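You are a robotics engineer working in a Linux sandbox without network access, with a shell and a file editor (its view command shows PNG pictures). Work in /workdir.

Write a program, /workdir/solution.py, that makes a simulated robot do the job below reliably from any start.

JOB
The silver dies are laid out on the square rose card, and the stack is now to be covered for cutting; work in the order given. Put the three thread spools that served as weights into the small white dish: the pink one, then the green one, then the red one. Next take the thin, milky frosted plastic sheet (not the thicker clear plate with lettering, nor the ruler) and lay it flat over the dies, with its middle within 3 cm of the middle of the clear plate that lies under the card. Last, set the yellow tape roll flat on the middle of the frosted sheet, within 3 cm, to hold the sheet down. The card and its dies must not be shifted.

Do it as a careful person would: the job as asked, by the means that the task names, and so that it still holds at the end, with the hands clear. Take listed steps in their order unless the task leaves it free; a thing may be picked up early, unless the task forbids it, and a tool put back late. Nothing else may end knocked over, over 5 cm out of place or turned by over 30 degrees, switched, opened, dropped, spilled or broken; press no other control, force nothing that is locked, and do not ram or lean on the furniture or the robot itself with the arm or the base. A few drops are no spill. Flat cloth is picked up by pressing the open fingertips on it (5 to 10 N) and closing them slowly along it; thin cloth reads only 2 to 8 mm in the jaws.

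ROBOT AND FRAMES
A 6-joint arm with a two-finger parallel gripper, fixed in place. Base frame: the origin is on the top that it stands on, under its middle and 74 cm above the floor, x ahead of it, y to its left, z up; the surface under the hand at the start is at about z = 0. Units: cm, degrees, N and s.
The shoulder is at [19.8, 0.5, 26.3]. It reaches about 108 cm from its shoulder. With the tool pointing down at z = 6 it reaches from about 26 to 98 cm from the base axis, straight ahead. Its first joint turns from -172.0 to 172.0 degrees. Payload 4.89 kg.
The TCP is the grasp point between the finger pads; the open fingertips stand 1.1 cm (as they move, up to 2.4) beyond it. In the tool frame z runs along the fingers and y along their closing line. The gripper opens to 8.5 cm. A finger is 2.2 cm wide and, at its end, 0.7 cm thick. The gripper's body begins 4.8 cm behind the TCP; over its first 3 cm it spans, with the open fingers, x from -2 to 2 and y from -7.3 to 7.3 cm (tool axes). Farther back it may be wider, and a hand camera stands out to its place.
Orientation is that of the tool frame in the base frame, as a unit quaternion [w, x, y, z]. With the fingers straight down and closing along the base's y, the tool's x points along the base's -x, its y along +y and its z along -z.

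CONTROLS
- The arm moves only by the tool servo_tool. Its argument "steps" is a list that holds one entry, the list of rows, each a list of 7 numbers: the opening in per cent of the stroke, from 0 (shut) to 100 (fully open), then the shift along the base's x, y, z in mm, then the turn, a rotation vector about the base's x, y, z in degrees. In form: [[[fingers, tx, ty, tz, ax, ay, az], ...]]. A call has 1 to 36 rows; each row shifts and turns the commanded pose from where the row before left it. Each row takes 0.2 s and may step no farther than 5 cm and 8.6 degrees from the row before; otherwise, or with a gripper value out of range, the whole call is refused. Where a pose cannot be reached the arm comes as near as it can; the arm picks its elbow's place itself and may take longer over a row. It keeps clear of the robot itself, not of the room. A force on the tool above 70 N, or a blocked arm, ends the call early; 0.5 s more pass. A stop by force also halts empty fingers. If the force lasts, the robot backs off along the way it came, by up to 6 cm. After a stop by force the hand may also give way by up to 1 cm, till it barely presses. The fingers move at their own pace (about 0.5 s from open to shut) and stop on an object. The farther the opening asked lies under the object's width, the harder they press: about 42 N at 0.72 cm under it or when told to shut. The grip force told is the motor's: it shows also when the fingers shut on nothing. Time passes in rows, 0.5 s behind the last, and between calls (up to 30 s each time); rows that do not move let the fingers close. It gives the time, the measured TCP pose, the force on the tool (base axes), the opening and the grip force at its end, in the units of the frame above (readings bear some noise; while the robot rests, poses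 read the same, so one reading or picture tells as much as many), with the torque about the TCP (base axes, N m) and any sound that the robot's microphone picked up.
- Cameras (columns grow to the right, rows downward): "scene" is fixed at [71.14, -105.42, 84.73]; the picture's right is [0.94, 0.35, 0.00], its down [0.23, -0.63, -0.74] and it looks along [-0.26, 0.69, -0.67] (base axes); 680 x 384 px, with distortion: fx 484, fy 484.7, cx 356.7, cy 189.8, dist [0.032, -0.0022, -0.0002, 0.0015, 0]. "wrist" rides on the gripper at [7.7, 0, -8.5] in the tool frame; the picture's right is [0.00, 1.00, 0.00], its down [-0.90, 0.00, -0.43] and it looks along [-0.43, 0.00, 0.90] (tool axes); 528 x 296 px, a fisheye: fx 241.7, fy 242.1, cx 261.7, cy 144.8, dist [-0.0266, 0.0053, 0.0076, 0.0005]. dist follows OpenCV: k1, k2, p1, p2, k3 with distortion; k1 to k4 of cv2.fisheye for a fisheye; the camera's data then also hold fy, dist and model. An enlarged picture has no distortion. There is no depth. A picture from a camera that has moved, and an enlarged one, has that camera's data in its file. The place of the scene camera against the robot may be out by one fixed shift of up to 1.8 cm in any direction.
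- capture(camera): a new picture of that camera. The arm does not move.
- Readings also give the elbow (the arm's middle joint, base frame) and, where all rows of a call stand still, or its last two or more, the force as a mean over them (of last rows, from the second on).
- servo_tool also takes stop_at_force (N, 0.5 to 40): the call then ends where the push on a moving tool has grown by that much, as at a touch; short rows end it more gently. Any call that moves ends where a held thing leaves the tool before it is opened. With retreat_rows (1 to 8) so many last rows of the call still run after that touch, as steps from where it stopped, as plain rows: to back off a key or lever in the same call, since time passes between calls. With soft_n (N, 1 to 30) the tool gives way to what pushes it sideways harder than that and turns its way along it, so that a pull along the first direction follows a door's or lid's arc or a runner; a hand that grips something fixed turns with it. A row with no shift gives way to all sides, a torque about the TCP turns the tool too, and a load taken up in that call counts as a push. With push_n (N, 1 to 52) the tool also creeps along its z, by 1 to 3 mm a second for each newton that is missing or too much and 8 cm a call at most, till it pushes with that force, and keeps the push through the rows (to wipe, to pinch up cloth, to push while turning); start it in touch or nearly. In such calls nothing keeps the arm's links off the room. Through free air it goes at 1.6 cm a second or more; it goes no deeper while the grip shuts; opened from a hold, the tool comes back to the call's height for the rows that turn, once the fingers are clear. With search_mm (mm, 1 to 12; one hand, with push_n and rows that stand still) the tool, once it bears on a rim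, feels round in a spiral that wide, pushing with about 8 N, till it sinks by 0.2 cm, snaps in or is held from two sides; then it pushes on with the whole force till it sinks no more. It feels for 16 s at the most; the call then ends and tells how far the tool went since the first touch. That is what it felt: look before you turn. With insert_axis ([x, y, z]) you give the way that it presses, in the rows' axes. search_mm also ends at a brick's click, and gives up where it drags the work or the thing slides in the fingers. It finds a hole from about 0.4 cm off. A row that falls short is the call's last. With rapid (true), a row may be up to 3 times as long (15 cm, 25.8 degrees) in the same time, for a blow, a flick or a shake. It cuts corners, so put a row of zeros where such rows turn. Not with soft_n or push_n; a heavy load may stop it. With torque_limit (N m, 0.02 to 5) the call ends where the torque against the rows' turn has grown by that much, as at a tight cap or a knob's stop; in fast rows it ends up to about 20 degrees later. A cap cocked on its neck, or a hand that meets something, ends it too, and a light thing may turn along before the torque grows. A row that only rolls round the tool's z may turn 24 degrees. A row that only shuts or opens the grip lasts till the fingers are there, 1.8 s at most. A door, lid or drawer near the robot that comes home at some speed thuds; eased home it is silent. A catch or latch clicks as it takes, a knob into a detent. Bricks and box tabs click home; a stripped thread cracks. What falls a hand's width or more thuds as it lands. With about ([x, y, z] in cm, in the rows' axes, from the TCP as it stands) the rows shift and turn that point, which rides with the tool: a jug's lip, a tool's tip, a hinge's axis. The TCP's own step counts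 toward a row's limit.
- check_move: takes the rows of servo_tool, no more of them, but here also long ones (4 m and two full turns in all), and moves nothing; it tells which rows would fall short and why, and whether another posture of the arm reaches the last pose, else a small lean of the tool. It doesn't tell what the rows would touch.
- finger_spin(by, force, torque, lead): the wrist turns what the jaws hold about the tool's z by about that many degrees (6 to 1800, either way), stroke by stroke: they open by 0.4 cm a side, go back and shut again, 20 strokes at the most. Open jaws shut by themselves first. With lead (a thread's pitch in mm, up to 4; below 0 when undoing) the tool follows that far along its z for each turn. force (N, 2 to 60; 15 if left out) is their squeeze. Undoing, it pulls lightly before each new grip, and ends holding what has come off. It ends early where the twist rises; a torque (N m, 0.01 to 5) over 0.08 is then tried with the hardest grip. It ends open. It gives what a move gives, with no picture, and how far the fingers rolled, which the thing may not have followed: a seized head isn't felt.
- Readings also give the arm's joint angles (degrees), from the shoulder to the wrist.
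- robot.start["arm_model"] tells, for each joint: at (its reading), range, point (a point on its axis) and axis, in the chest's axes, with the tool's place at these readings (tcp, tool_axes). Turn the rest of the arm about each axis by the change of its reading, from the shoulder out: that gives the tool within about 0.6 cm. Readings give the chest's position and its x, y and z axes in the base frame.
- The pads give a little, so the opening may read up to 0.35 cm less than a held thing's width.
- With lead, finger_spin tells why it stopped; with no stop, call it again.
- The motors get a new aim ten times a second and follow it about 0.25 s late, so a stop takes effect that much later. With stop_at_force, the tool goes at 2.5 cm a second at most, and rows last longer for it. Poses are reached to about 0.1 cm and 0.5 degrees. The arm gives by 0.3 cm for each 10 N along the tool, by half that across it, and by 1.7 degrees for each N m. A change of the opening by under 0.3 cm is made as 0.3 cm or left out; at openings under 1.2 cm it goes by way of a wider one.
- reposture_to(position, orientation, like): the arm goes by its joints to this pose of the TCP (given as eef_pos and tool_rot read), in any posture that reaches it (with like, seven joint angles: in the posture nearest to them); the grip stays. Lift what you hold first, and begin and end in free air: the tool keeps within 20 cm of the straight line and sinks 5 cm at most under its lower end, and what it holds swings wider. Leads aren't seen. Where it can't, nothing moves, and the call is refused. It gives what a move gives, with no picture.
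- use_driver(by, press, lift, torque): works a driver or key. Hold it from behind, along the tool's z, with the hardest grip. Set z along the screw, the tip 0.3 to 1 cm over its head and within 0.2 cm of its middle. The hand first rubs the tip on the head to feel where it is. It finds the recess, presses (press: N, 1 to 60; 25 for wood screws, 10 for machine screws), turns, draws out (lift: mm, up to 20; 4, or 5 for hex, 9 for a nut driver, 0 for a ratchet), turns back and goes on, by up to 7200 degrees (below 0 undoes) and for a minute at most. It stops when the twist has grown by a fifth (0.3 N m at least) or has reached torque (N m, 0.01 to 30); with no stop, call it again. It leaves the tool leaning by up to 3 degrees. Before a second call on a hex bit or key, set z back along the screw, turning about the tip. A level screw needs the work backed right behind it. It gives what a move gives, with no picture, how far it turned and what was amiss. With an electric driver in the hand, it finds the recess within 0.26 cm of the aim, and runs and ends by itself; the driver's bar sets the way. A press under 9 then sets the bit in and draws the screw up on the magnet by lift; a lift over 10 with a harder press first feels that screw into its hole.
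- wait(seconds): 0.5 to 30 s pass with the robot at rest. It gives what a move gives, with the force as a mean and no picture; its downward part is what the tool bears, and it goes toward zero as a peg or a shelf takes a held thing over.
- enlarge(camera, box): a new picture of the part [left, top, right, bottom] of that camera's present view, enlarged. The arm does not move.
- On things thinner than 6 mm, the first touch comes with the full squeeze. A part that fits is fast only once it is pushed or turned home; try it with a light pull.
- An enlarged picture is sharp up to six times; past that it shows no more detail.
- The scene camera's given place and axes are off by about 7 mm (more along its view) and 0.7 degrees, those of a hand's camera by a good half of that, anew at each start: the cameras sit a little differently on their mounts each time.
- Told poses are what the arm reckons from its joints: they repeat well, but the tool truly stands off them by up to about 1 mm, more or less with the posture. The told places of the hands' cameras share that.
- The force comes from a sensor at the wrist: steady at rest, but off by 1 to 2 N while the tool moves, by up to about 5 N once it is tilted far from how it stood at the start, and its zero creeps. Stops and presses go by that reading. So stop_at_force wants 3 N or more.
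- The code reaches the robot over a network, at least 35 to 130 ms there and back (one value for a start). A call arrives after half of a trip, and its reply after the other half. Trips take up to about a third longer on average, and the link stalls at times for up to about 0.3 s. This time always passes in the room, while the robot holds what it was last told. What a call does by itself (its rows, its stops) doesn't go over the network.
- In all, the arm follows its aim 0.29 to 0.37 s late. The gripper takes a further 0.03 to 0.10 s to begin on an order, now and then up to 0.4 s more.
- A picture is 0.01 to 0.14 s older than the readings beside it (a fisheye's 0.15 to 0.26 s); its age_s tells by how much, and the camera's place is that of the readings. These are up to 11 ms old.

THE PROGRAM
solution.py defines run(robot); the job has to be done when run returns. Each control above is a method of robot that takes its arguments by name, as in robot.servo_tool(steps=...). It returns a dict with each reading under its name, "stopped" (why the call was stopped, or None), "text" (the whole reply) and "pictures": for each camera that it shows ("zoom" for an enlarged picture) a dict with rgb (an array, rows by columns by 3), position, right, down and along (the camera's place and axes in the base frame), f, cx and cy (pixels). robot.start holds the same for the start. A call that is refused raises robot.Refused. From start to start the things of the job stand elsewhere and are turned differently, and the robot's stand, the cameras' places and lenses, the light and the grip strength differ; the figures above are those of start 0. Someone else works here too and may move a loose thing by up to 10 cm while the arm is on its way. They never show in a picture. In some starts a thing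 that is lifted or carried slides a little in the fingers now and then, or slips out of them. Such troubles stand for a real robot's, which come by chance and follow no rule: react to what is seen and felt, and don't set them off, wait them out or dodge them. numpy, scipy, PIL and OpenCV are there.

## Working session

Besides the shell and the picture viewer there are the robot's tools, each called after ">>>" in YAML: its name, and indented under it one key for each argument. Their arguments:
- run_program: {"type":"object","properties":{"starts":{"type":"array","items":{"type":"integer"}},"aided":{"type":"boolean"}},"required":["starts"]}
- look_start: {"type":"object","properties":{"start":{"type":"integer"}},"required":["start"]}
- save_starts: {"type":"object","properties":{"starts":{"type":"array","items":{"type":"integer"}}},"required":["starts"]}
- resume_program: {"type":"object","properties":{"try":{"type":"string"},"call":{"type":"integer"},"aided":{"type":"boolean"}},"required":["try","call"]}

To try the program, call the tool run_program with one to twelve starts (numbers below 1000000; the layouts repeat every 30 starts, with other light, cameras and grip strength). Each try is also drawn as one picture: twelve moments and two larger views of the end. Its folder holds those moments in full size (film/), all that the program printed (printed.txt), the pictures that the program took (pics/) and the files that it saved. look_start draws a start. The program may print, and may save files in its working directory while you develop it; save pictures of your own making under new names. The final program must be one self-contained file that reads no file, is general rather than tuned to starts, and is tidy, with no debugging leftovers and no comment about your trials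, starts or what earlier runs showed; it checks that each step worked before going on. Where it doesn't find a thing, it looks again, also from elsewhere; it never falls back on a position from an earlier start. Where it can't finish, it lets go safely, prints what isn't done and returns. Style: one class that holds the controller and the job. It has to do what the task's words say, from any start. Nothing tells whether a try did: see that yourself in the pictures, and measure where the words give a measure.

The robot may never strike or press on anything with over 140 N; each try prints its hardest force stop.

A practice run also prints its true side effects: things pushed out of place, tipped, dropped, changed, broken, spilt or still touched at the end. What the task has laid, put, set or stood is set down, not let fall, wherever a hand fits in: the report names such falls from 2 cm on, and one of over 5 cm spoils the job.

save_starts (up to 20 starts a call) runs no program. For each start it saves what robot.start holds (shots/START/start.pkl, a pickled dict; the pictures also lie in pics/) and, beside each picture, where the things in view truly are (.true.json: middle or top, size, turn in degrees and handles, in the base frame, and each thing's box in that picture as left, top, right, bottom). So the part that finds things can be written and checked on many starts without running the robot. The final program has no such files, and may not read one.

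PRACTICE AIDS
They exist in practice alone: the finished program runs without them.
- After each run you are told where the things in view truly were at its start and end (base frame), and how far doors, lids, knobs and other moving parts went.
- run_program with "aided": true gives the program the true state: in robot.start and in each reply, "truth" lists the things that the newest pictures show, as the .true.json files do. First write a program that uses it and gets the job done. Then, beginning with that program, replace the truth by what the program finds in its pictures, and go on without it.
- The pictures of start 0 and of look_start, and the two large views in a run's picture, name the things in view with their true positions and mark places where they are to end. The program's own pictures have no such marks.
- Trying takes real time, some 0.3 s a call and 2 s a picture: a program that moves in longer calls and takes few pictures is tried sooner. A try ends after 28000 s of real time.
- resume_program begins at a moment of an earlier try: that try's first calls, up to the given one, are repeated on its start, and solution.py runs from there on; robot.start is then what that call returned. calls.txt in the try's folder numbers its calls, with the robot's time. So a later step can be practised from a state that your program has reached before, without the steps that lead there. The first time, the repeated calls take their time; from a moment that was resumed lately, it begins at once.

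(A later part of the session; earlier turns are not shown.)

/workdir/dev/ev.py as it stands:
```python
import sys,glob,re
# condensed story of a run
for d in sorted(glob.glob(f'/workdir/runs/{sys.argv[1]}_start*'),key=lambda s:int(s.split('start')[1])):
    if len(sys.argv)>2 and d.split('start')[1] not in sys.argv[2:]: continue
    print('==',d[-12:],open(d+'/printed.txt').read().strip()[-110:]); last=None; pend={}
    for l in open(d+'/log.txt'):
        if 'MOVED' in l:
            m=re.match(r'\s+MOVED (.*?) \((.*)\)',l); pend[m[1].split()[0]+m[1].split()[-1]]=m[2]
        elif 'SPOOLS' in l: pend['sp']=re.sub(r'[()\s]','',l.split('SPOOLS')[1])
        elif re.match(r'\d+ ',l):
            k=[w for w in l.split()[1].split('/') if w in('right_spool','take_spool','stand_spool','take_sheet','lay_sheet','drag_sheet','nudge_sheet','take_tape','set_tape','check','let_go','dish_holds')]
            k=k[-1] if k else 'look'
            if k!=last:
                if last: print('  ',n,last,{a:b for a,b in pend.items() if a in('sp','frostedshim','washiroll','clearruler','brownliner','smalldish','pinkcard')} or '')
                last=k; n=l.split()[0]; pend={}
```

```bash
cd /workdir/dev && wc -l main.py && cat main.py | sed -n 1,420p
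```

```text
805 main.py
"""Clear the spools off the dies, cover the dies with the frosted sheet and weigh it down with the tape roll.

Lengths are in cm and angles in degrees, in the robot's base frame. Things are found by resampling a
picture onto the level plane in which their outline lies and matching that outline, at its true size,
against the directions of the edges there.
"""
from contextlib import suppress
from types import SimpleNamespace

import cv2
import numpy as np
from scipy.optimize import least_squares
from scipy.spatial.transform import Rotation

UP = np.array([0.0, 0.0, 1.0])

# The hand
STROKE, FINGER_WIDTH = 8.5, 2.2
FINGERTIP_SEEN = np.array([0.0, 0.85, 1.0])  # between the open tips on the camera's side, as tool (y, z, x)
HAND_CORNER = np.array([-5.4, 0.0, -7.8])  # what stands out most opposite the camera, from the pinched edge
WRIST_BOX = [146, 2, 378, 234]
# Rough joint angles of the arm's postures; the first is counted from the heading of the TCP.
POSTURES = {'down': [-8, 50, 0, 65, 110, 90, -8], 'rolled': [-8, 60, 0, 50, 110, 90, 160],
            'edge': [-27, 70, 0, 40, 30, 25, 90], 'level': [-25, 46, 0, 95, 51, -44, 90]}

# The things
# The spools in their order: how far round the dish from the earlier ones each goes, and how far out it is lowered.
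SPOOLS = {'pink': (180, 1.7), 'green': (-120, 2.2), 'red': (180, 2.3)}
SPOOL_RADIUS, SPOOL_BORE, SPOOL_HEIGHT = 1.4, 0.33, 4.3
THREAD_RADIUS, THREAD_LENGTH = 1.25, 3.4
DISH_RADIUS, DISH_RIM, DISH_FLOOR = 5.6, 3.45, 0.75
TAPE_RADIUS, TAPE_BORE, TAPE_HEIGHT = 2.45, 1.57, 1.5
SHEET_WIDTH, SHEET_LENGTH = 15.5, 22.9  # the clear plate has the same size
PLATE_HEIGHT, STACK_HEIGHT = 0.45, 0.7
TOLERANCE = 3.0

# Colours as (green / red, blue / red) after white balance
PALETTE = {'pale': (1.0, 1.0), 'pink': (0.6, 0.71), 'green': (1.7, 1.07), 'red': (0.33, 0.33),
           'magenta': (0.41, 0.7), 'yellow': (0.85, 0.48), 'brown': (0.81, 0.67), 'blue': (1.7, 2.6)}


def turn(axis, degrees):
    return Rotation.from_rotvec(np.radians(degrees) * np.asarray(axis, float)).as_matrix()


def towards(degrees):
    """The level unit vector with this bearing."""
    return turn(UP, degrees)[:, 0]


def bearing(vector):
    return np.degrees(np.arctan2(vector[1], vector[0]))


def apart(a, b):
    """The level distance between two points."""
    return np.linalg.norm((a - b)[:2])


def at_height(point, z):
    return np.array([point[0], point[1], z])


def facing(yaw, reference):
    """Of the two directions of an axis, the one nearer to the reference."""
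    return reference + (yaw - reference + 90) % 180 - 90


def fingers_down(heading, tilt=0):
    """Fingers down, leaning by tilt towards the heading, with the camera behind them."""
    return turn(UP, heading) @ turn([0, -1, 0], tilt) @ np.diag([-1.0, 1.0, -1.0])


def fingers_rolled(heading, tilt):
    """Fingers down, leaning by tilt outwards, with the camera ahead where the lean lifts it off the table."""
    return fingers_down(heading + 10, tilt) @ turn(UP, 180)


def fingers_level(heading):
    """Fingers level, one above the other, with the camera on their right."""
    return np.column_stack([towards(heading - 90), -UP, towards(heading)])


def tip_reach(gap):
    """How far the fingertips stand beyond the TCP; the fingers swing on links."""
    return np.sqrt(5.7 ** 2 - (gap / 2 - 0.55) ** 2) - 3.3


def circles(*radii):
    """An outline is an array of rows (x, y, direction of the edge's normal in radians)."""
    angle = np.linspace(0, 2 * np.pi, 180, endpoint=False)
    return np.vstack([np.c_[r * np.cos(angle), r * np.sin(angle), angle] for r in radii])


def lines(*segments):
    """The outline made of straight pieces (x0, y0, x1, y1)."""
    return np.vstack([np.c_[np.linspace((x0, y0), (x1, y1), 150), np.full(150, np.arctan2(x1 - x0, y0 - y1))]
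                      for x0, y0, x1, y1 in segments])


def rectangle(width, length):
    """The outline of a rectangle with its width along x, less the rounded corners."""
    x, y, cut = width / 2, length / 2, 0.96
    return lines(*[(s * x, -cut * y, s * x, cut * y) for s in (-1, 1)],
                 *[(-cut * x, s * y, cut * x, s * y) for s in (-1, 1)])


def fallen_outline(ray, yaw):
    """The thread's sides and the flanges' arcs of a spool that lies along yaw, as seen along a ray."""
    lean = (ray @ turn(UP, yaw))[:2] / ray[2]
    angle = np.linspace(0, np.pi, 5)[:, None]
    arc = SPOOL_RADIUS * (np.cos(angle) * [0, 1] - np.sin(angle) * lean)
    end, side = THREAD_LENGTH / 2, THREAD_RADIUS * np.hypot(1, lean[1])
    arcs = [np.c_[arc[:-1], arc[1:]] + [x, 0, x, 0] for x in (-SPOOL_HEIGHT / 2, -end, end, SPOOL_HEIGHT / 2)]
    return lines(*np.vstack(arcs), *[(-end, y, end, y) for y in (-side, side) * 6])


SPOOL_OUTLINE = circles(SPOOL_RADIUS, SPOOL_RADIUS, SPOOL_BORE)  # the rim counts twice: one end has no bore
DISH_OUTLINE = circles(DISH_RADIUS, DISH_RADIUS - 0.28)
TAPE_OUTLINE = circles(TAPE_RADIUS, TAPE_BORE)
SHEET_OUTLINE = rectangle(SHEET_WIDTH, SHEET_LENGTH)


def sample(view, points, blur=0.5):
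    """The colours that a view shows at a grid of points, and which of the points are in the picture."""
    local = (points - view.origin) @ view.axes.T
    pixels = (view.focal * local[..., :2] / np.maximum(local[..., 2:], 0.1) + view.centre).astype(np.float32)
    inside = ((pixels > 1) & (pixels < np.array(view.rgb.shape[1::-1]) - 2)).all(-1) & (local[..., 2] > 0.1)
    rgb = cv2.GaussianBlur(view.rgb, (0, 0), blur)
    return cv2.remap(rgb, pixels, None, cv2.INTER_LINEAR, borderMode=cv2.BORDER_REPLICATE), inside


def plan(view, centre, half, cell):
    """The view resampled onto the level square round centre: colours, visibility and the points."""
    ticks = cell * np.arange(-int(half / cell), int(half / cell) + 1)
    points = centre + np.stack(np.meshgrid(ticks, ticks, 0.0), -1)[:, :, 0]
    blur = max(0.5, 0.4 * cell * view.focal / np.linalg.norm(centre - view.origin))
    return (*sample(view, points, blur), points)


def has_colour(rgb, name):
    """Where the nearest colour of the palette is the named one."""
    tint = np.log(rgb[..., 1:] + 1) - np.log(rgb[..., :1] + 1)
    miss = {key: np.linalg.norm(tint - np.log(value), axis=-1) for key, value in PALETTE.items()}
    return miss[name] <= np.min(list(miss.values()), axis=0)


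def colour_share(view, points, name):
    rgb, inside = sample(view, np.array([points]))
    return np.mean(has_colour(rgb, name) & inside)


def edge_field(image, inside):
    """Edge directions as two planes, cosine and sine of the doubled angle, weighted down where they are noise."""
    gx, gy = (np.atleast_3d(cv2.Sobel(image, -1, *order)) for order in ((1, 0), (0, 1)))
    cos, sin, energy = (cv2.GaussianBlur(plane.sum(2), (0, 0), 1.0)
                        for plane in (gx * gx - gy * gy, 2 * gx * gy, gx * gx + gy * gy))
    return np.array([cos, sin]) * inside / (energy + 6 * np.median(energy[inside]) + 1e-6)


def correlate(field, outline, yaw, cell):
    """For each cell, how well (up to 1) the edges follow the outline when it is laid there, turned by yaw."""
    cells = outline[:, :2] @ turn(UP, yaw)[:2, :2].T / cell
    doubled = 2 * (outline[:, 2] + np.radians(yaw))
    half = int(np.abs(cells).max()) + 2
    corner = np.floor(cells).astype(int)
    score = 0
    for plane, weight in zip(field, (np.cos(doubled), np.sin(doubled))):
        kernel = np.zeros((2 * half + 1, 2 * half + 1), np.float32)
        for step in ((0, 0), (0, 1), (1, 0), (1, 1)):
            column, row = (corner + step + half).T
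            np.add.at(kernel, (row, column), weight * (1 - np.abs(cells - corner - step)).prod(1) / len(cells))
        score = score + cv2.filter2D(plane, -1, kernel, borderType=cv2.BORDER_CONSTANT)
    return score


def match(view, outline, near, reach, cell, yaws=(0,), count=1, bright=False):
    """The best places for an outline within reach of near, at its height. With bright, thin light lines count extra."""
    size = np.linalg.norm(outline[:, :2], axis=1).max()
    image, inside, points = plan(view, near, reach + size + 4 * cell, cell)
    if inside.sum() < 100:
        return []
    field = edge_field(image, inside)
    if bright:
        disc = cv2.getStructuringElement(cv2.MORPH_ELLIPSE, (2 * int(0.3 / cell) + 3,) * 2)
        field = (field + edge_field(cv2.morphologyEx(np.log(image.mean(2) + 10), cv2.MORPH_TOPHAT, disc), inside)) / 2
    scores = np.array([correlate(field.astype(np.float32), outline, yaw, cell) for yaw in yaws])
    best = scores.max(0) * (np.linalg.norm(points - near, axis=2) <= reach)
    found = []
    while len(found) < count and best.max() > 0:
        peak = np.unravel_index(best.argmax(), best.shape)
        index = scores[:, peak[0], peak[1]].argmax()
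        distance = np.linalg.norm(points - points[peak], axis=2)
        weight = np.maximum(scores[index] - 0.7 * best[peak], 0) * (distance < 5 * cell)
        found.append(SimpleNamespace(at=np.tensordot(weight, points, 2) / weight.sum(), yaw=yaws[index], score=best[peak]))
        best[distance < size / 2] = 0
    return found


def find(view, outline, near, reach, cell, turns=False, count=1, bright=False):
    """Match coarsely, then once more finely round each of the places."""
    coarse = match(view, outline, near, reach, cell, np.arange(0, 180, 2.0) if turns else (0,), count, bright)
    fine = np.arange(-1.5, 1.6, 0.5) if turns else np.zeros(1)
    found = [hit for rough in coarse
             for hit in match(view, outline, rough.at, 3 * cell, cell / 2.5, rough.yaw + fine, 1, bright)]
    return sorted(found, key=lambda hit: -hit.score)


def patches(view, colour, near, reach, cell):
    """The patches of one colour, largest first, each with its middle, area and the bearing of its long axis."""
    image, inside, points = plan(view, near, reach, cell)
    mask = (has_colour(image, colour) & inside).astype(np.uint8)
    count, labels = cv2.connectedComponents(cv2.morphologyEx(mask, cv2.MORPH_OPEN, np.ones((5, 5))))
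    found = []
    for label in range(1, count):
        patch = points[labels == label]
        long_axis = np.linalg.eigh(np.cov(patch[:, :2].T))[1][:, 1]
        found.append(SimpleNamespace(at=patch.mean(0), area=len(patch) * cell ** 2, yaw=bearing(long_axis)))
    return sorted(found, key=lambda patch: -patch.area)


def haze(view, hit):
    """How much milkier (bluer) things look just inside a sheet-sized rectangle than just outside it."""
    outlines = np.array([rectangle(SHEET_WIDTH + grow, SHEET_LENGTH + grow) for grow in (-1.2, 1.2)])
    rgb, inside = sample(view, hit.at + (outlines * [1, 1, 0]) @ turn(UP, hit.yaw).T, 0.3 * view.focal / np.linalg.norm(hit.at - view.origin))
    blue = np.log((rgb[..., 2] + 1) / (rgb[..., 0] + 1))
    return np.median((blue[0] - blue[1])[inside.all(0)]) if inside.all(0).any() else -1


def is_pale(view, centre):
    return colour_share(view, ring_points(centre, 4) + ring_points(centre, 8), 'pale') > 0.85


def ring_points(centre, radius):
    return [centre + radius * towards(angle) for angle in range(0, 360, 10)]


class DieCoverer:
    """The arm's controller and the job."""

    def __init__(self, robot):
        self.robot = robot
        self.model = robot.start['arm_model']
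        self.chest = np.array(robot.start['chest position'], float)
        self.pivot = self.chest + self.model['point'][0]
        self.asked_gap = STROKE
        self.camera_offset = None
        self.taken_side = 0  # the bearing, from the dish's middle, of the spools in it
        self.seen = {}
        self.read(robot.start)

    # ---------------------------------------------------------------- the arm

    def read(self, reply):
        """Take in a reply's readings; True if the call ran to its end."""
        w, x, y, z = reply['tool_rot']
        self.position = np.array(reply['eef_pos'], float)
        self.rotation = Rotation.from_quat([x, y, z, w]).as_matrix()
        self.joints = np.array(reply['joint angles'], float)
        self.gap = reply['finger_gap']
        self.holding = reply['grasp_force'] > 5 and self.gap > 0.03
        return not reply.get('stopped')

    def follow(self, poses, **guard):
        """Pass through poses (position, rotation, gap), one a row; False if the arm was stopped."""
        rows, position, rotation = [], self.position, self.rotation
        for next_position, next_rotation, gap in poses:
            twist = np.degrees(Rotation.from_matrix(next_rotation @ rotation.T).as_rotvec())
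            rows.append([float(v) for v in (100 * gap / STROKE, *10 * (next_position - position), *twist)])
            position, rotation, self.asked_gap = next_position, next_rotation, gap
        return all(self.read(self.robot.servo_tool(steps=[rows[i:i + 36]], **guard)) for i in range(0, len(rows), 36))

    def move(self, position, rotation=None, gap=None, step=3.0, **guard):
        """Go straight to a pose, by at most step cm a row."""
        rotation = self.rotation if rotation is None else rotation
        gap = self.asked_gap if gap is None else gap
        shift, twist = position - self.position, Rotation.from_matrix(rotation @ self.rotation.T).as_rotvec()
        count = int(max(np.linalg.norm(shift) / step, np.degrees(np.linalg.norm(twist)) / min(7, 3 * step))) + 1
        return self.follow([(self.position + part * shift, Rotation.from_rotvec(part * twist).as_matrix() @ self.rotation, gap)
                            for part in np.arange(1, count + 1) / count], **guard)

    def set_gap(self, gap):
        self.follow([(self.position, self.rotation, gap)] * 3)

    def rise(self, z):
        if self.position[2] < z - 0.5:
            self.move(at_height(self.position, z), step=2)

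    def heading_to(self, point):
        return bearing(point - self.pivot)

    def in_range(self, point):
        return 45 < apart(point, self.pivot) < 115 and abs(self.heading_to(point)) < 92

    def tool_pose(self, joints):
        """Forward kinematics."""
        position = self.chest + self.model['tcp']
        rotation = np.array(self.model['tool_axes'], float).T
        for angle, zero, point, axis in reversed(list(zip(joints, *(self.model[key] for key in ('at', 'point', 'axis'))))):
            swing = turn(axis, angle - zero)
            position = self.chest + point + swing @ (position - self.chest - point)
            rotation = swing @ rotation
        return position, rotation

    def joints_for(self, position, rotation, posture):
        """Joint angles for a pose in the named posture, or None if it isn't within easy reach."""
        def miss(angles):
            joints[real] = angles
            reached, turned = self.tool_pose(joints)
            return np.r_[reached - position, 20 * (turned - rotation).ravel()]

        joints = np.array(POSTURES[posture], float)
        joints[0] += self.heading_to(position)
        real = np.linalg.norm(self.model['axis'], axis=1) > 0
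        low, high = (np.array(self.model['range']) + [4, -4]).T
        low[3] += 6  # a stretched elbow is slow and soft
        limits = low[real], high[real]
        fit = least_squares(miss, np.clip(joints[real], *limits), bounds=limits, max_nfev=40)
        return joints if np.linalg.norm(miss(fit.x)) < 0.2 else None

    def swing(self, position, rotation, posture):
        """Go by the joints, through free air, to a pose in the named posture. A wide arc is taken in parts."""
        goal = self.joints_for(position, rotation, posture)
        if goal is None:
            raise RuntimeError('the arm does not reach far enough')
        way = np.linspace(self.joints, goal, int(abs(goal[0] - self.joints[0]) / 50) + 2)[1:-1]
        for place, turned, joints in [(*self.tool_pose(joints), joints) for joints in way] + [(position, rotation, goal)]:
            x, y, z, w = Rotation.from_matrix(turned).as_quat().tolist()
            self.read(self.robot.reposture_to(position=place.tolist(), orientation=[w, x, y, z], like=joints.tolist()))

    def least_tilt(self, pose_at, posture, tilts):
        """The first of the tilts at which the arm reaches pose_at(tilt)."""
        return next((tilt for tilt in tilts if self.joints_for(*pose_at(tilt), posture) is not None), tilts[-1])

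    # ---------------------------------------------------------------- seeing

    def picture(self, camera='wrist'):
        """A new white-balanced view without distortion."""
        height, width = self.robot.start['pictures'][camera]['rgb'].shape[:2]
        box = WRIST_BOX if camera == 'wrist' else [0, 0, width, height]
        shot = self.robot.enlarge(camera=camera, box=box)['pictures']['zoom']
        rgb = shot['rgb'].astype(np.float32)
        whiteness = rgb.min(2)
        white = np.median(rgb[whiteness >= np.percentile(whiteness, 80)], axis=0)
        view = SimpleNamespace(rgb=rgb * (white.mean() / white), origin=np.array(shot['position'], float),
                               axes=np.array([shot['right'], shot['down'], shot['along']], float),
                               focal=shot['f'], centre=np.array([shot['cx'], shot['cy']]))
        if camera == 'wrist':
            if self.camera_offset is None:
                self.camera_offset = self.measure_camera(view)
            if self.camera_offset is not None:
                view.origin = self.position + self.camera_offset @ view.axes
        return view

    def measure_camera(self, view):
        """The hand camera's true offset from the TCP, in its own axes, from where it sees the open fingertips."""
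        if self.gap < STROKE - 0.2:
            return None
        frame = self.rotation[:, [1, 2, 0]]
        local = SimpleNamespace(**{**vars(view), 'origin': (view.origin - self.position) @ frame, 'axes': view.axes @ frame})
        tips = []
        for side in (-1, 1):
            end = (0, 0, side * 0.7, 0)
            outline = lines(*[(side * x, -1.6, side * x, 0) for x in (0, 0.2, 0.7)], end, end)
            tips += match(local, outline, FINGERTIP_SEEN + [side * self.gap / 2, 0, 0], 1.6, 0.025)
        if len(tips) < 2 or min(tip.score for tip in tips) < 0.45 or abs(tips[0].at[1] - tips[1].at[1]) > 0.3:
            return None
        scale = self.gap / apart(tips[0].at, tips[1].at)
        return local.axes @ (FINGERTIP_SEEN + scale * (local.origin - (tips[0].at + tips[1].at) / 2))

    def look(self, target, ahead, aside=0):
        """Bring the hand over a place and take a view of it, the more slanted the farther ahead it lies."""
        def pose_at(tilt):
            rotation = fingers_down(self.heading_to(target) + aside, tilt)
            return at_height(target, 0) - rotation @ [-ahead, 0, 27], rotation

        self.rise(16)
        if self.asked_gap < STROKE and not self.holding:
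            self.set_gap(STROKE)
        with suppress(RuntimeError, self.robot.Refused):  # out of reach: look from where the hand is
            self.swing(*pose_at(self.least_tilt(pose_at, 'down', range(0, 50, 10))), 'down')
        return self.picture()

    def floor_at(self, point):
        """The height of what a thing stands on at this place."""
        plate, dish = self.seen.get('plate'), self.seen.get('dish')
        if plate and (np.abs((point - plate.at) @ turn(UP, plate.yaw))[:2] < [SHEET_WIDTH / 2, SHEET_LENGTH / 2]).all():
            return STACK_HEIGHT
        return DISH_FLOOR if dish and apart(point, dish.at) < DISH_RADIUS else 0.0

    def settle(self, view, hit, height):
        """Slide a match along its line of sight to a height over the floor there."""
        ray = hit.at - view.origin
        hit.at = hit.at + ray * (self.floor_at(hit.at) + height - hit.at[2]) / ray[2]
        return hit

    def standing(self, view, outline, height, near, reach, cell, **options):
        """Matches of an outline that lies at a height over the floor, wherever that is."""
        found = find(view, outline, at_height(near, self.floor_at(near) + height), reach, cell, **options)
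        return [self.settle(view, hit, height) for hit in found]

    def spool_tops(self, view, near, reach, score=0.4):
        found = self.standing(view, SPOOL_OUTLINE, SPOOL_HEIGHT, near, reach, 0.08, count=4)
        return [top for top in found if top.score > score]

    def fallen_spools(self, view, colour, near, reach):
        """Spools of this colour that lie on their side, with the bearing of their axis."""
        found = []
        for thread in patches(view, colour, at_height(near, self.floor_at(near) + SPOOL_RADIUS), reach, 0.08):
            if 4 < thread.area < 14 and not self.spool_tops(view, thread.at, 2):
                fits = [fit for yaw in range(0, 180, 5)
                        for fit in match(view, fallen_outline(thread.at - view.origin, yaw), thread.at, 1.2, 0.08, [yaw])]
                found += sorted(fits, key=lambda fit: fit.score)[-1:]
        return [self.settle(view, spool, SPOOL_RADIUS) for spool in found if spool.score > 0.33]

    def sightings(self, name, view, near, reach):
        """Where a view shows the named thing within reach of near, best first."""
        if name in SPOOLS:
            def thread(top):
                side = bearing(view.origin - top)
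```

```bash
cd /workdir/dev && cat main.py | sed -n '421,900p'
```

```text
                return [top + 1.2 * towards(side + a) - depth * UP for a in (-30, 0, 30) for depth in (1.8, 2.3, 2.8, 3.3)]
            upright = [top for top in self.spool_tops(view, near, reach) if colour_share(view, thread(top.at), name) > 0.5]
            return upright or self.fallen_spools(view, name, near, reach)
        if name == 'dish':
            found = find(view, DISH_OUTLINE, at_height(near, DISH_RIM), reach, 0.15, count=3)
            return [d for d in found if d.score > 0.33 and colour_share(view, ring_points(d.at, DISH_RADIUS - 0.3), 'pale') > 0.5]
        if name == 'tape':
            found = self.standing(view, TAPE_OUTLINE, TAPE_HEIGHT, near, reach, 0.12, count=3)
            return [t for t in found if t.score > 0.4 and colour_share(view, ring_points(t.at, 2.0), 'yellow') > 0.5]
        if name == 'plate':
            found = find(view, SHEET_OUTLINE, at_height(near, PLATE_HEIGHT), reach, 0.2, turns=True, count=2, bright=True)
            return [p for p in found if p.score > 0.38 and self.spool_tops(view, p.at, SHEET_LENGTH / 2)]
        # The sheet's rim is a light line over dark things and a faint step on the bare table. Its haze tells it from
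        # the clear plates.
        plate = self.seen['plate']
        light, faint = (self.standing(view, SHEET_OUTLINE, 0.05, near, reach, 0.2, turns=True, count=2, bright=b) for b in (True, False))
        found = [s for s in light if s.score > (0.55 if apart(s.at, plate.at) < 12 else 0.38)]
        found += [s for s in faint if s.score > 0.52 and is_pale(view, s.at)]
        return [s for s in found if haze(view, s) > (haze(plate.view, plate) + 0.025 if apart(s.at, plate.at) < 2 else 0)]

    def spot(self, name, near, reach, view=None):
        """The named thing as seen from where the hand is, or None."""
        found = self.sightings(name, view or self.picture(), near, reach)
        if found:
            self.seen[name] = found[0]
        return found[0] if found else None

    def still_there(self, outline, place, score):
        """Whether the hand's camera, from close by, sees an outline where it was."""
        return any(hit.score > score and apart(hit.at, place) < 0.7 for hit in find(self.picture(), outline, place, 1, 0.12))

    def hints(self, name):
        """Rough places where the scene camera shows something like the named thing."""
        view, reach = self.picture('scene'), 65
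        middle = view.origin - view.axes[2] * view.origin[2] / view.axes[2, 2]
        if name == 'plate':
            found = patches(view, 'magenta', middle, reach, 0.5)[:1]
        elif name in SPOOLS:
            found = [p for p in patches(view, name, middle + 2 * UP, reach, 0.15) if 2 < p.area < 25]
        elif name == 'sheet':
            found = match(view, SHEET_OUTLINE, middle, reach, 0.35, range(0, 180, 3), 30)
            found = [s for s in found if is_pale(view, s.at) and haze(view, s) > -0.005]
        else:
            outline, height = (DISH_OUTLINE, DISH_RIM) if name == 'dish' else (TAPE_OUTLINE, TAPE_HEIGHT)
            found = match(view, outline, middle + height * UP, reach, 0.22, count=8)
        return [hint.at for hint in found if self.in_range(hint.at)][:8]

    def places_to_look(self, name):
        """Where the thing was last, then where the scene camera hints, then all over the arm's reach."""
        last = self.seen.get(name) or (self.seen['plate'] if name in SPOOLS else None)
        if last:
            yield last.at, 0
        yield from ((hint, 0) for hint in self.hints(name))
        if last:
            yield last.at, 40
        for radii in ((54, 74, 94), (64, 84, 104)):
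            sweep = [self.pivot + r * towards(angle) for r in radii for angle in np.arange(-85, 45, 1200 / r)]
            sweep.sort(key=lambda place: apart(place, last.at if last else self.position))
            yield from ((place, 0) for place in sweep)

    def locate(self, name):
        """Search until the thing is seen near the middle of a view."""
        ahead = 2 if name in ('plate', 'sheet') else 8
        for place, aside in self.places_to_look(name):
            if not self.in_range(place):
                continue
            view = self.look(place, ahead, aside)
            found = self.spot(name, place, 16, view)
            if found and apart(found.at, place) > 8:
                view = self.look(found.at, ahead)
                found = self.spot(name, found.at, 4, view)
            if found:
                found.view = view
                return found
        raise RuntimeError(f'the {name}{" spool" * (name in SPOOLS)} is not to be found')

    # ---------------------------------------------------------------- the spools

    def spare_place(self):
        """A place on the table for a spool, midway between the plate and the dish."""
        return at_height(self.seen['plate'].at + self.seen['dish'].at, 0) / 2

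    def right_spool(self, spool):
        """Pick up a spool that has fallen over and stand it up again."""
        rotation = fingers_down(facing(spool.yaw, self.heading_to(spool.at)), 30)
        self.set_gap(5)
        self.swing(spool.at + 12 * UP, rotation, 'down')
        self.move(spool.at - 1.6 * rotation[:, 2] + 6 * UP, rotation)
        self.move(spool.at - 1.6 * rotation[:, 2], rotation, step=1, stop_at_force=4)
        self.set_gap(0)
        self.rise(14)
        if not self.holding:
            return
        spool.at = self.spare_place() + SPOOL_HEIGHT / 2 * UP
        rotation = fingers_rolled(self.heading_to(spool.at), 50)
        self.swing(spool.at + 14 * UP, rotation, 'rolled')
        if self.move(spool.at - 1.6 * rotation[:, 2] + 2 * UP, rotation, step=1, stop_at_force=4):
            if self.move(self.position - 3.4 * UP, step=0.1, stop_at_force=3) and self.holding:
                raise RuntimeError('there is nothing to stand the fallen spool on')
        self.set_gap(5)

    def take_spool(self, colour, tilt):
        """Lift a standing spool by its upper end, centred so that the die under it isn't dragged."""
        spool = self.locate(colour)
        if spool.at[2] < SPOOL_HEIGHT - 1:
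            self.right_spool(spool)
            return False
        self.move(spool.at + 7 * UP, fingers_down(self.heading_to(spool.at), tilt), gap=4.7)
        spool = self.spot(colour, spool.at, 3)
        if not spool or spool.at[2] < SPOOL_HEIGHT - 1:
            return False
        self.move(spool.at + 6 * UP)
        if not self.move(spool.at, step=1, stop_at_force=4):
            return False
        tops = self.spool_tops(self.picture(), spool.at, 0.8, 0.28)
        if not tops:
            return False
        if apart(tops[0].at, self.position) > 0.03:
            self.move(tops[0].at)
        self.set_gap(1.7)
        self.rise(STACK_HEIGHT + 2 * SPOOL_HEIGHT + 2)
        return self.holding

    def stand_spool(self, colour, tilt):
        """Stand the held spool in the dish. Three just fit on its floor, so later ones come in from the side."""
        side, entry = SPOOLS[colour]
        rotation = fingers_down(facing(self.taken_side, self.heading_to(self.seen['dish'].at)), tilt)
        out, rest = towards(self.taken_side + side), DISH_FLOOR + SPOOL_HEIGHT
        for attempt in range(6):
            self.move(at_height(self.seen['dish'].at, 12), rotation, step=2.5)
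            self.seen[colour].at = self.position
            if not self.holding:
                return
            dish = self.spot('dish', self.seen['dish'].at, 5)
            if not dish:
                self.locate('dish')
                continue
            wide, snug = dish.at + (entry + 0.2 * attempt) * out, dish.at + 1.65 * out
            self.move(at_height(wide, 11))
            self.move(at_height(wide, rest + 1.15), step=0.5, stop_at_force=3)
            if self.position[2] < rest + 1.8 and self.still_there(DISH_OUTLINE, dish.at, 0.3):
                if not self.move(at_height(snug, rest + 0.35), step=0.2, stop_at_force=3):
                    self.move(at_height(snug, self.position[2] + 0.15), step=0.15, stop_at_force=3)
                self.move(at_height(self.position, rest - 0.8), step=0.1, stop_at_force=3)
                self.set_gap(3.6)
                return
            self.rise(12)
        self.move(self.spare_place() + 12 * UP)
        raise RuntimeError(f'the {colour} spool does not go into the dish')

    def dish_holds(self, count):
        """Whether so many spools are in the dish. They have to stand as long as room is needed for another."""
        dish = self.locate('dish')
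        found = self.spool_tops(dish.view, dish.at, DISH_RADIUS - 1)
        self.taken_side = bearing(sum(top.at - dish.at for top in found)) if found else self.heading_to(dish.at) + 30
        if len(found) < count == len(SPOOLS):
            found += [spool for name in SPOOLS for spool in self.fallen_spools(dish.view, name, dish.at, DISH_RADIUS)]
        return len(found) >= count

    def clear_spools(self):
        self.dish_holds(0)
        for count, colour in enumerate(SPOOLS, 1):
            for _ in range(5):
                heading = self.heading_to(self.seen['dish'].at)
                beyond = at_height(self.seen['dish'].at + 6 * towards(heading), 12)
                tilt = self.least_tilt(lambda t: (beyond, fingers_down(heading, t)), 'down', range(0, 25, 5))
                if self.take_spool(colour, tilt):
                    self.stand_spool(colour, tilt)
                    if self.dish_holds(count):
                        break
            else:
                raise RuntimeError(f'the {colour} spool could not be put into the dish')

    # ---------------------------------------------------------------- the sheet

    def table_edge(self, sheet):
        """A point on the table's edge near the sheet and the edge's bearing, such that the table lies on its left."""
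        for aside in (None, 30, -30):
            view = sheet.view if aside is None else self.look(sheet.at, -4, aside)
            for edge in find(view, lines((0, -15, 0, 15)), at_height(sheet.at, 0), 20, 0.2, turns=True, count=8):
                inward = towards(facing(edge.yaw, bearing(self.pivot - edge.at)))
                strip = edge.at + np.linspace(-14, 14, 50)[:, None] * np.cross(inward, UP)
                (table, floor), _ = sample(view, np.array([strip + 1.5 * inward, strip - 1.5 * inward]), 2)
                if edge.score > 0.55 and np.median(table) > 1.1 * np.median(floor):
                    return SimpleNamespace(at=edge.at, yaw=bearing(inward) - 90)
        raise RuntimeError('the edge of the table is not to be found')

    def sheet_grip(self, sheet, edge, clearance):
        """Entry point and pose for level fingers on the sheet's overhanging long side, or None if there is no room."""
        yaw = facing(sheet.yaw, edge.yaw)
        if not -14 < yaw - edge.yaw < 48:
            return None
        side, along, outward = sheet.at - SHEET_WIDTH / 2 * towards(yaw), towards(yaw - 90), towards(edge.yaw - 90)
        for slant in (16, 14, 12):
            rotation = fingers_level(edge.yaw + slant)
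            overhang = clearance - rotation @ HAND_CORNER @ outward
            offset = (overhang - (side - edge.at) @ outward) / (along @ outward)
            position = at_height(side + offset * along, 0.05) + 0.5 * rotation[:, 2]
            entry = position - 4 / np.cos(np.radians(yaw - edge.yaw)) * towards(edge.yaw)
            if 3 < offset < SHEET_LENGTH / 2 - 1.5 and self.joints_for(entry, rotation, 'edge') is not None:
                return entry, position, rotation
        return None

    def take_sheet(self, entry, position, rotation, edge):
        """Slide the level fingers over and under the overhanging corner, pinch it and bring it in over the table."""
        self.set_gap(3.8)
        self.swing(entry + 14 * UP, rotation, 'edge')
        if self.move(entry, rotation, step=2, stop_at_force=8) and self.move(position, rotation, step=1, stop_at_force=6):
            self.set_gap(0)
            if self.holding:
                self.move(position + 4 * UP, rotation, step=1)
                self.move(position + 10 * UP + turn(UP, edge.yaw) @ [3, 9, 0], rotation, step=1.5)
                return self.holding
        self.move(at_height(entry, self.position[2]), gap=3.8, step=1)
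        return False

    def lay_sheet(self, sheet, position, rotation):
        """Rest the sheet's far side on the stack, then let its near side slide down the lower finger."""
        plate = self.seen['plate']
        yaw = facing(plate.yaw, self.heading_to(plate.at) + 30)
        swivel = turn(UP, yaw - facing(sheet.yaw, bearing(rotation[:, 2])))
        level, grip = swivel @ rotation, swivel @ at_height(position - sheet.at, 0)
        across, along = towards(yaw), towards(yaw + 90)
        hinge = at_height(plate.at, STACK_HEIGHT) + (SHEET_WIDTH / 2 - 0.3) * across
        side = (grip @ along) * along - SHEET_WIDTH * across
        inset = level.T @ (side + SHEET_WIDTH / 2 * across - grip)

        def pinched(lift):
            return hinge + lift * UP + turn(along, 18) @ (grip - SHEET_WIDTH / 2 * across), turn(along, 18) @ level

        def resting(slope, finger_slope, gap):
            tool = turn(along, finger_slope) @ level
            pad = inset + [0, gap / 2, tip_reach(gap) - tip_reach(0)]
            return hinge + turn(along, slope) @ side - tool @ pad, tool, gap

        self.swing(at_height(plate.at + grip, 12), level, 'level')
        sheet.at = plate.at if self.holding else (sheet.at + plate.at) / 2
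        if self.holding:
            self.move(*pinched(3), step=1)
        if self.holding:
            self.move(*pinched(0.2), step=0.5, stop_at_force=5)
        if self.holding:
            self.follow([resting(17, 18, 1.5)] * 2)
            self.follow([resting(17 - 5 * t, 18 + 4 * t, 1.5 + 3.5 * t) for t in np.linspace(0.1, 1, 10)])
            self.follow([resting(12 - 4 * t, 22 + 8 * t, 5) for t in np.linspace(0.125, 1, 8)], stop_at_force=6)
            self.move(self.position - 4.5 * across, step=0.2)
        self.move(at_height(self.position - 2.5 * across, 19), step=2)

    def drag_sheet(self, sheet, edge):
        """Press the fingertips on the sheet and slide it to the table's edge, till a corner overhangs."""
        plate, inward, yaw = self.seen['plate'], towards(edge.yaw + 90), edge.yaw + 35
        corner = SHEET_WIDTH / 2 * towards(yaw + 180) + SHEET_LENGTH / 2 * towards(yaw - 90)
        nearest = sheet.at - ((sheet.at + corner - edge.at) @ inward + 7) * inward
        places = [nearest + shift * towards(edge.yaw) for shift in sorted(range(-40, 41, 2), key=abs)]
        goal = next((place for place in places if apart(place, plate.at) > 38 and self.in_range(place)
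                     and self.sheet_grip(SimpleNamespace(at=place, yaw=yaw), edge, 1.6)), None)
        # Pressed onto the mat, the sheet would drag the whole stack along.
        away = towards(facing(sheet.yaw, bearing(sheet.at - plate.at)))
        press = next((shift * away for shift in (0, 3, 6)
                      if colour_share(sheet.view, ring_points(sheet.at + shift * away, 3), 'pale') > 0.7), None)
        if goal is None or press is None:
            raise RuntimeError('the sheet cannot be brought to the edge of the table')
        swivel = turn(UP, yaw - facing(sheet.yaw, yaw))
        self.set_gap(6)
        self.swing(at_height(sheet.at + press, 12), fingers_down(facing(sheet.yaw, edge.yaw - 20)), 'down')
        self.move(at_height(sheet.at + press, 4))
        self.move(at_height(sheet.at + press, 1), step=0.3, stop_at_force=3)
        self.move(at_height(goal + swivel @ press, self.position[2]), swivel @ self.rotation, step=0.8, push_n=6)
        sheet.at = goal

    def nudge_sheet(self, sheet):
        """Push the sheet by the edge that juts out most, with no weight on it and no farther than it has to go."""
        offset = sheet.at - self.seen['plate'].at
        side = max(range(4), key=lambda quarter: offset @ towards(sheet.yaw + 90 * quarter))
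        out, half = towards(sheet.yaw + 90 * side), (SHEET_WIDTH, SHEET_LENGTH)[side % 2] / 2
        touch = at_height(sheet.at + (half + FINGER_WIDTH / 2) * out, PLATE_HEIGHT + tip_reach(6))
        self.set_gap(6)
        self.swing(touch + 10 * UP, fingers_down(facing(bearing(out), self.heading_to(touch))), 'down')
        self.move(touch + 1.5 * out + 3 * UP)
        self.move(touch + 1.5 * out, step=0.4, stop_at_force=3)
        self.move(self.position - (1.5 + apart(offset, 0) - (TOLERANCE - 1)) * out, step=0.2, stop_at_force=4)
        self.move(self.position + out, step=0.5)

    def cover_dies(self):
        plate, edge, clearance = self.seen['plate'], None, 1.2
        for _ in range(8):
            sheet = self.locate('sheet')
            if apart(sheet.at, plate.at) < TOLERANCE - 0.3:
                return
            if self.floor_at(sheet.at) == STACK_HEIGHT:
                self.nudge_sheet(sheet)
                continue
            edge = edge or self.table_edge(sheet)
            grip = self.sheet_grip(sheet, edge, clearance)
            if not grip:
                self.drag_sheet(sheet, edge)
            elif self.take_sheet(*grip, edge):
                self.lay_sheet(sheet, *grip[1:])
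            else:
                clearance = 1.6 if clearance < 1.6 else 1.2
        raise RuntimeError('the sheet could not be laid on the dies')

    # ---------------------------------------------------------------- the tape roll

    def take_tape(self, top):
        """Grip the roll across, looking again on the way down."""
        def pose_at(tilt):
            rotation = fingers_rolled(heading, tilt)
            tips = top + (0.25 - TAPE_HEIGHT + 0.44 * np.sin(np.radians(tilt))) * UP
            return tips - rotation @ [-0.66, 0, tip_reach(2 * TAPE_RADIUS)], rotation

        heading = self.heading_to(top)
        tilt = self.least_tilt(pose_at, 'rolled', range(10, 55, 5))
        position, rotation = pose_at(tilt)
        self.swing(position + 12 * UP - 5 * rotation[:, 2], rotation, 'rolled')
        for height, pace in ((4, {'step': 2}), (0, {'step': 0.5, 'stop_at_force': 5})):
            tape = self.spot('tape', top, 1.5)
            if not tape:
                return False
            top = tape.at
            if not self.move(pose_at(tilt)[0] + height * UP, rotation, gap=6.8, **pace):
                self.move(self.position + 0.4 * UP)
        if self.position[2] > pose_at(tilt)[0][2] + 0.9 or not self.still_there(TAPE_OUTLINE, top, 0.4):
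            return False
        self.set_gap(3.8)
        return self.holding

    def set_tape(self, target):
        """Carry the held roll low over the table and set it down on the target."""
        top, dish = self.seen['tape'].at, self.seen['dish'].at
        hold = self.position - top
        way = np.linspace(top, target, 20)
        lift = 7.0 if min(apart(point, dish) for point in way) < 14 else 3.0
        for place in (top, target):
            self.move(at_height(place, TAPE_HEIGHT + lift) + hold, step=2)
            self.seen['tape'].at = self.position - hold
            if not self.holding:
                return
        held = find(self.picture(), TAPE_OUTLINE, self.position - hold, 2, 0.1)
        if held and held[0].score > 0.4:
            hold = self.position - held[0].at
        self.move(at_height(target, STACK_HEIGHT + TAPE_HEIGHT + 1.2) + hold, step=0.5, stop_at_force=3)
        self.move(at_height(target, STACK_HEIGHT + TAPE_HEIGHT - 0.5) + hold, step=0.1, stop_at_force=3)
        self.set_gap(6)

    def weigh_down(self):
        for _ in range(5):
            sheet, tape = self.seen['sheet'], self.locate('tape')
            if apart(tape.at, sheet.at) < TOLERANCE - 1:
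                return
            if self.take_tape(tape.at):
                self.set_tape(sheet.at)
        raise RuntimeError('the tape roll could not be set on the sheet')

    # ---------------------------------------------------------------- the job

    def check(self):
        """Look at the sheet and the roll once more, and mend what has shifted."""
        self.cover_dies()
        self.weigh_down()

    def let_go(self):
        """Set down whatever is held and bring the hand clear."""
        if self.holding:
            self.move(at_height(self.position, 2), step=0.5, stop_at_force=4)
            self.set_gap(min(self.gap + 2, STROKE))
            self.move(self.position - 7 * self.rotation[:, 2], step=1, stop_at_force=8)
        self.rise(20)

    def run(self):
        steps = [('finding the plate', lambda: self.locate('plate')), ('putting the spools into the dish', self.clear_spools),
                 ('laying the sheet on the dies', self.cover_dies), ('setting the tape roll on the sheet', self.weigh_down),
                 ('the last check', self.check)]
        for index, (_, step) in enumerate(steps):
            try:
                step()
            except (RuntimeError, self.robot.Refused) as reason:
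                print(f'Not done: {", ".join(name for name, _ in steps[index:])} ({reason}).')
                self.let_go()
                return
        print('Done.')


def run(robot):
    DieCoverer(robot).run()
```

```bash
cd /workdir/dev && python3 ev.py 028 58
```

```text
== /028_start58 Done.
   1 look {'sp': '[[67.7,-48.3,2.8],0,[74.1,-50.7,2.8],0,[71.3,-41.0,2.8],0]'}
   4 dish_holds 
   7 take_spool {'sp': '[[67.7,-48.3,9.2],0,[74.1,-50.7,2.8],0,[71.3,-41.0,2.8],0]'}
   17 stand_spool {'sp': '[[92.9,-4.5,2.9],0,[74.1,-50.7,2.8],0,[71.3,-41.0,2.8],0]'}
   25 dish_holds 
   29 take_spool {'sp': '[[92.9,-4.5,2.9],0,[74.2,-50.7,9.1],1,[71.3,-41.0,2.8],0]'}
   39 stand_spool {'sp': '[[92.8,-4.6,2.9],0,[94.6,-2.3,2.9],0,[71.3,-41.0,2.8],0]'}
   47 dish_holds 
   51 take_spool {'sp': '[[92.8,-4.6,2.9],0,[94.6,-2.3,2.9],0,[71.3,-41.0,9.0],0]'}
   61 stand_spool {'sp': '[[92.8,-4.6,2.9],0,[94.6,-2.3,2.9],0,[75.4,-8.7,1.4],90]'}
   62 dish_holds 
   66 take_spool 
   70 right_spool {'sp': '[[92.8,-4.6,2.9],0,[94.6,-2.3,2.9],0,[86.0,-26.5,1.4],90]'}
   79 take_spool 
   83 right_spool {'sp': '[[92.8,-4.6,2.9],0,[94.6,-2.3,2.9],0,[81.6,-26.3,2.2],0]'}
   93 take_spool {'sp': '[[92.8,-4.6,2.9],0,[94.6,-2.3,2.9],0,[81.7,-26.3,9.1],0]'}
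   105 stand_spool {'sp': '[[92.8,-4.6,2.9],0,[94.4,-2.1,2.9],0,[95.7,-4.6,2.9],0]'}
   113 dish_holds 
   117 look 
   126 take_sheet {'frostedshim': '[30.6, -52.0, 10.1], 38.0, 0'}
   133 lay_sheet {'frostedshim': '[70.9, -48.7, 0.7], -5.0, 0'}
   141 look 
   147 take_tape {'washiroll': '[96.0, -44.1, 0.8], 59.0, 0'}
   154 set_tape {'washiroll': '[70.9, -49.0, 1.5], 59.0, 0'}
   160 look 
```

```bash
cd /workdir/runs/028_start58 && ls | head -30 && sed -n 58,96p calls.txt | cut -c1-220; cat ../../dev/hook.py; cat ../../dev/ev.py
```

```text
calls.txt
film
film.png
log.txt
p001.pkl
p003.pkl
p004.pkl
p006.pkl
p008.pkl
p010.pkl
p013.pkl
p018.pkl
p021.pkl
p028.pkl
p030.pkl
p032.pkl
p035.pkl
p040.pkl
p043.pkl
p050.pkl
p052.pkl
p054.pkl
p057.pkl
p065.pkl
p067.pkl
p069.pkl
p082.pkl
p096.pkl
p098.pkl
p101.pkl
58 81.5 s servo_tool
59 83.0 s servo_tool
60 84.5 s servo_tool
61 87.9 s servo_tool
62 89.2 s servo_tool
63 90.9 s servo_tool
64 92.3 s reposture_to
65 92.4 s enlarge
66 94.6 s reposture_to
67 94.7 s enlarge
68 97.5 s reposture_to
69 97.6 s enlarge
70 99.8 s servo_tool
71 101.8 s reposture_to
72 102.9 s servo_tool
73 106.0 s servo_tool
74 107.7 s servo_tool
75 109.6 s servo_tool
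76 113.4 s reposture_to
77 118.3 s servo_tool
78 120.0 s servo_tool
79 122.0 s servo_tool
80 123.5 s servo_tool
81 127.7 s reposture_to
82 127.8 s enlarge
83 129.8 s servo_tool
84 131.8 s reposture_to
85 132.9 s servo_tool
86 136.0 s servo_tool
87 137.5 s servo_tool
88 139.4 s servo_tool
89 144.0 s reposture_to
90 149.1 s servo_tool
91 153.7 s servo_tool
92 155.2 s servo_tool
93 157.3 s servo_tool
94 158.8 s servo_tool
95 163.1 s reposture_to
96 163.2 s enlarge


# ======== dev hook
import sys as _sys, pickle as _pk, time as _tm, inspect as _in
_log = open('log.txt', 'w', buffering=1)
np.set_printoptions(precision=2, suppress=True, linewidth=200)
def _p(*a): print(*a, file=_log)
def _who():
    return '/'.join(f.function for f in _in.stack()[2:9][::-1] if f.function not in ('run','follow','<genexpr>','call','<lambda>','<module>','_sight','__call__'))
class _Proxy:
    def __init__(s, r): s.r = r; s.start = r.start; s.Refused = r.Refused; s.n = 0; s.prev = {}; s.T = r.start.get('truth') or []; s.job = None; s.inject = None
    def __getattr__(s, name):
        f = getattr(s.r, name)
        def call(**kw):
            if s.inject: s.inject(s, name, kw, _who())
            r = f(**kw); s.n += 1
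            if 'eef_pos' in r: _p(s.n, _who(), r['time_s'], 'p', r['eef_pos'], 'F', r['wrist_force'], 'gap', r['finger_gap'], ('STOP ' + str(r['stopped'])[:70]) if r['stopped'] else '')
            else:
                pic = dict(r['pictures']['zoom']); j = s.job
                pic.update(tcp=j.position, R=j.rotation, gap=j.gap, off=j.camera_offset, truth=r.get('truth'), who=_who(), cam=kw['camera'], seen={k: (v.at, v.yaw) for k, v in j.seen.items()})
                _pk.dump(pic, open(f'p{s.n:03d}.pkl', 'wb')); _p(s.n, _who(), 'PIC', kw['camera'])
            s.T = r.get('truth') or s.T; k = 0
            for t in s.T:
                if 'centre' not in t or 'yaw' not in t: continue
                nm = t['name']; v = (t['centre'], t['yaw'], t['tilt'])
                if 'spool' in nm: continue
                if nm in s.prev and s.prev[nm] != v: _p('      MOVED', nm, v)
                s.prev[nm] = v
            sp = [(t['centre'], t['tilt']) for t in s.T if 'spool' in t['name']]
            if sp and sp != s.prev.get('sp'): _p('      SPOOLS', sp); s.prev['sp'] = sp
            return r
        return call
_s0 = DieCoverer.sightings
def _sight(self, name, view, near, reach):
    o = _s0(self, name, view, near, reach); _p('   see', name, [(h.at, round(float(h.yaw), 1), round(float(h.score), 2)) for h in o]); return o
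DieCoverer.sightings = _sight
_f0 = find
def find(view, outline, near, reach, cell, **kw):
    o = _f0(view, outline, near, reach, cell, **kw); _p('      find', round(float(np.abs(outline[:, :2]).max()), 1), *[f'{h.at[:2]}{h.yaw:.0f}:{h.score:.2f}' for h in o]); return o
def run(robot):
    px = _Proxy(robot); px.inject = globals().get('INJECT'); job = DieCoverer(px); px.job = job; t = _tm.process_time()
    job.run(); _p('offset', job.camera_offset, 'cpu', _tm.process_time() - t)
import sys,glob,re
# condensed story of a run
for d in sorted(glob.glob(f'/workdir/runs/{sys.argv[1]}_start*'),key=lambda s:int(s.split('start')[1])):
    if len(sys.argv)>2 and d.split('start')[1] not in sys.argv[2:]: continue
    print('==',d[-12:],open(d+'/printed.txt').read().strip()[-110:]); last=None; pend={}
    for l in open(d+'/log.txt'):
        if 'MOVED' in l:
            m=re.match(r'\s+MOVED (.*?) \((.*)\)',l); pend[m[1].split()[0]+m[1].split()[-1]]=m[2]
        elif 'SPOOLS' in l: pend['sp']=re.sub(r'[()\s]','',l.split('SPOOLS')[1])
        elif re.match(r'\d+ ',l):
            k=[w for w in l.split()[1].split('/') if w in('right_spool','take_spool','stand_spool','take_sheet','lay_sheet','drag_sheet','nudge_sheet','take_tape','set_tape','check','let_go','dish_holds')]
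            k=k[-1] if k else 'look'
            if k!=last:
                if last: print('  ',n,last,{a:b for a,b in pend.items() if a in('sp','frostedshim','washiroll','clearruler','brownliner','smalldish','pinkcard')} or '')
                last=k; n=l.split()[0]; pend={}
```

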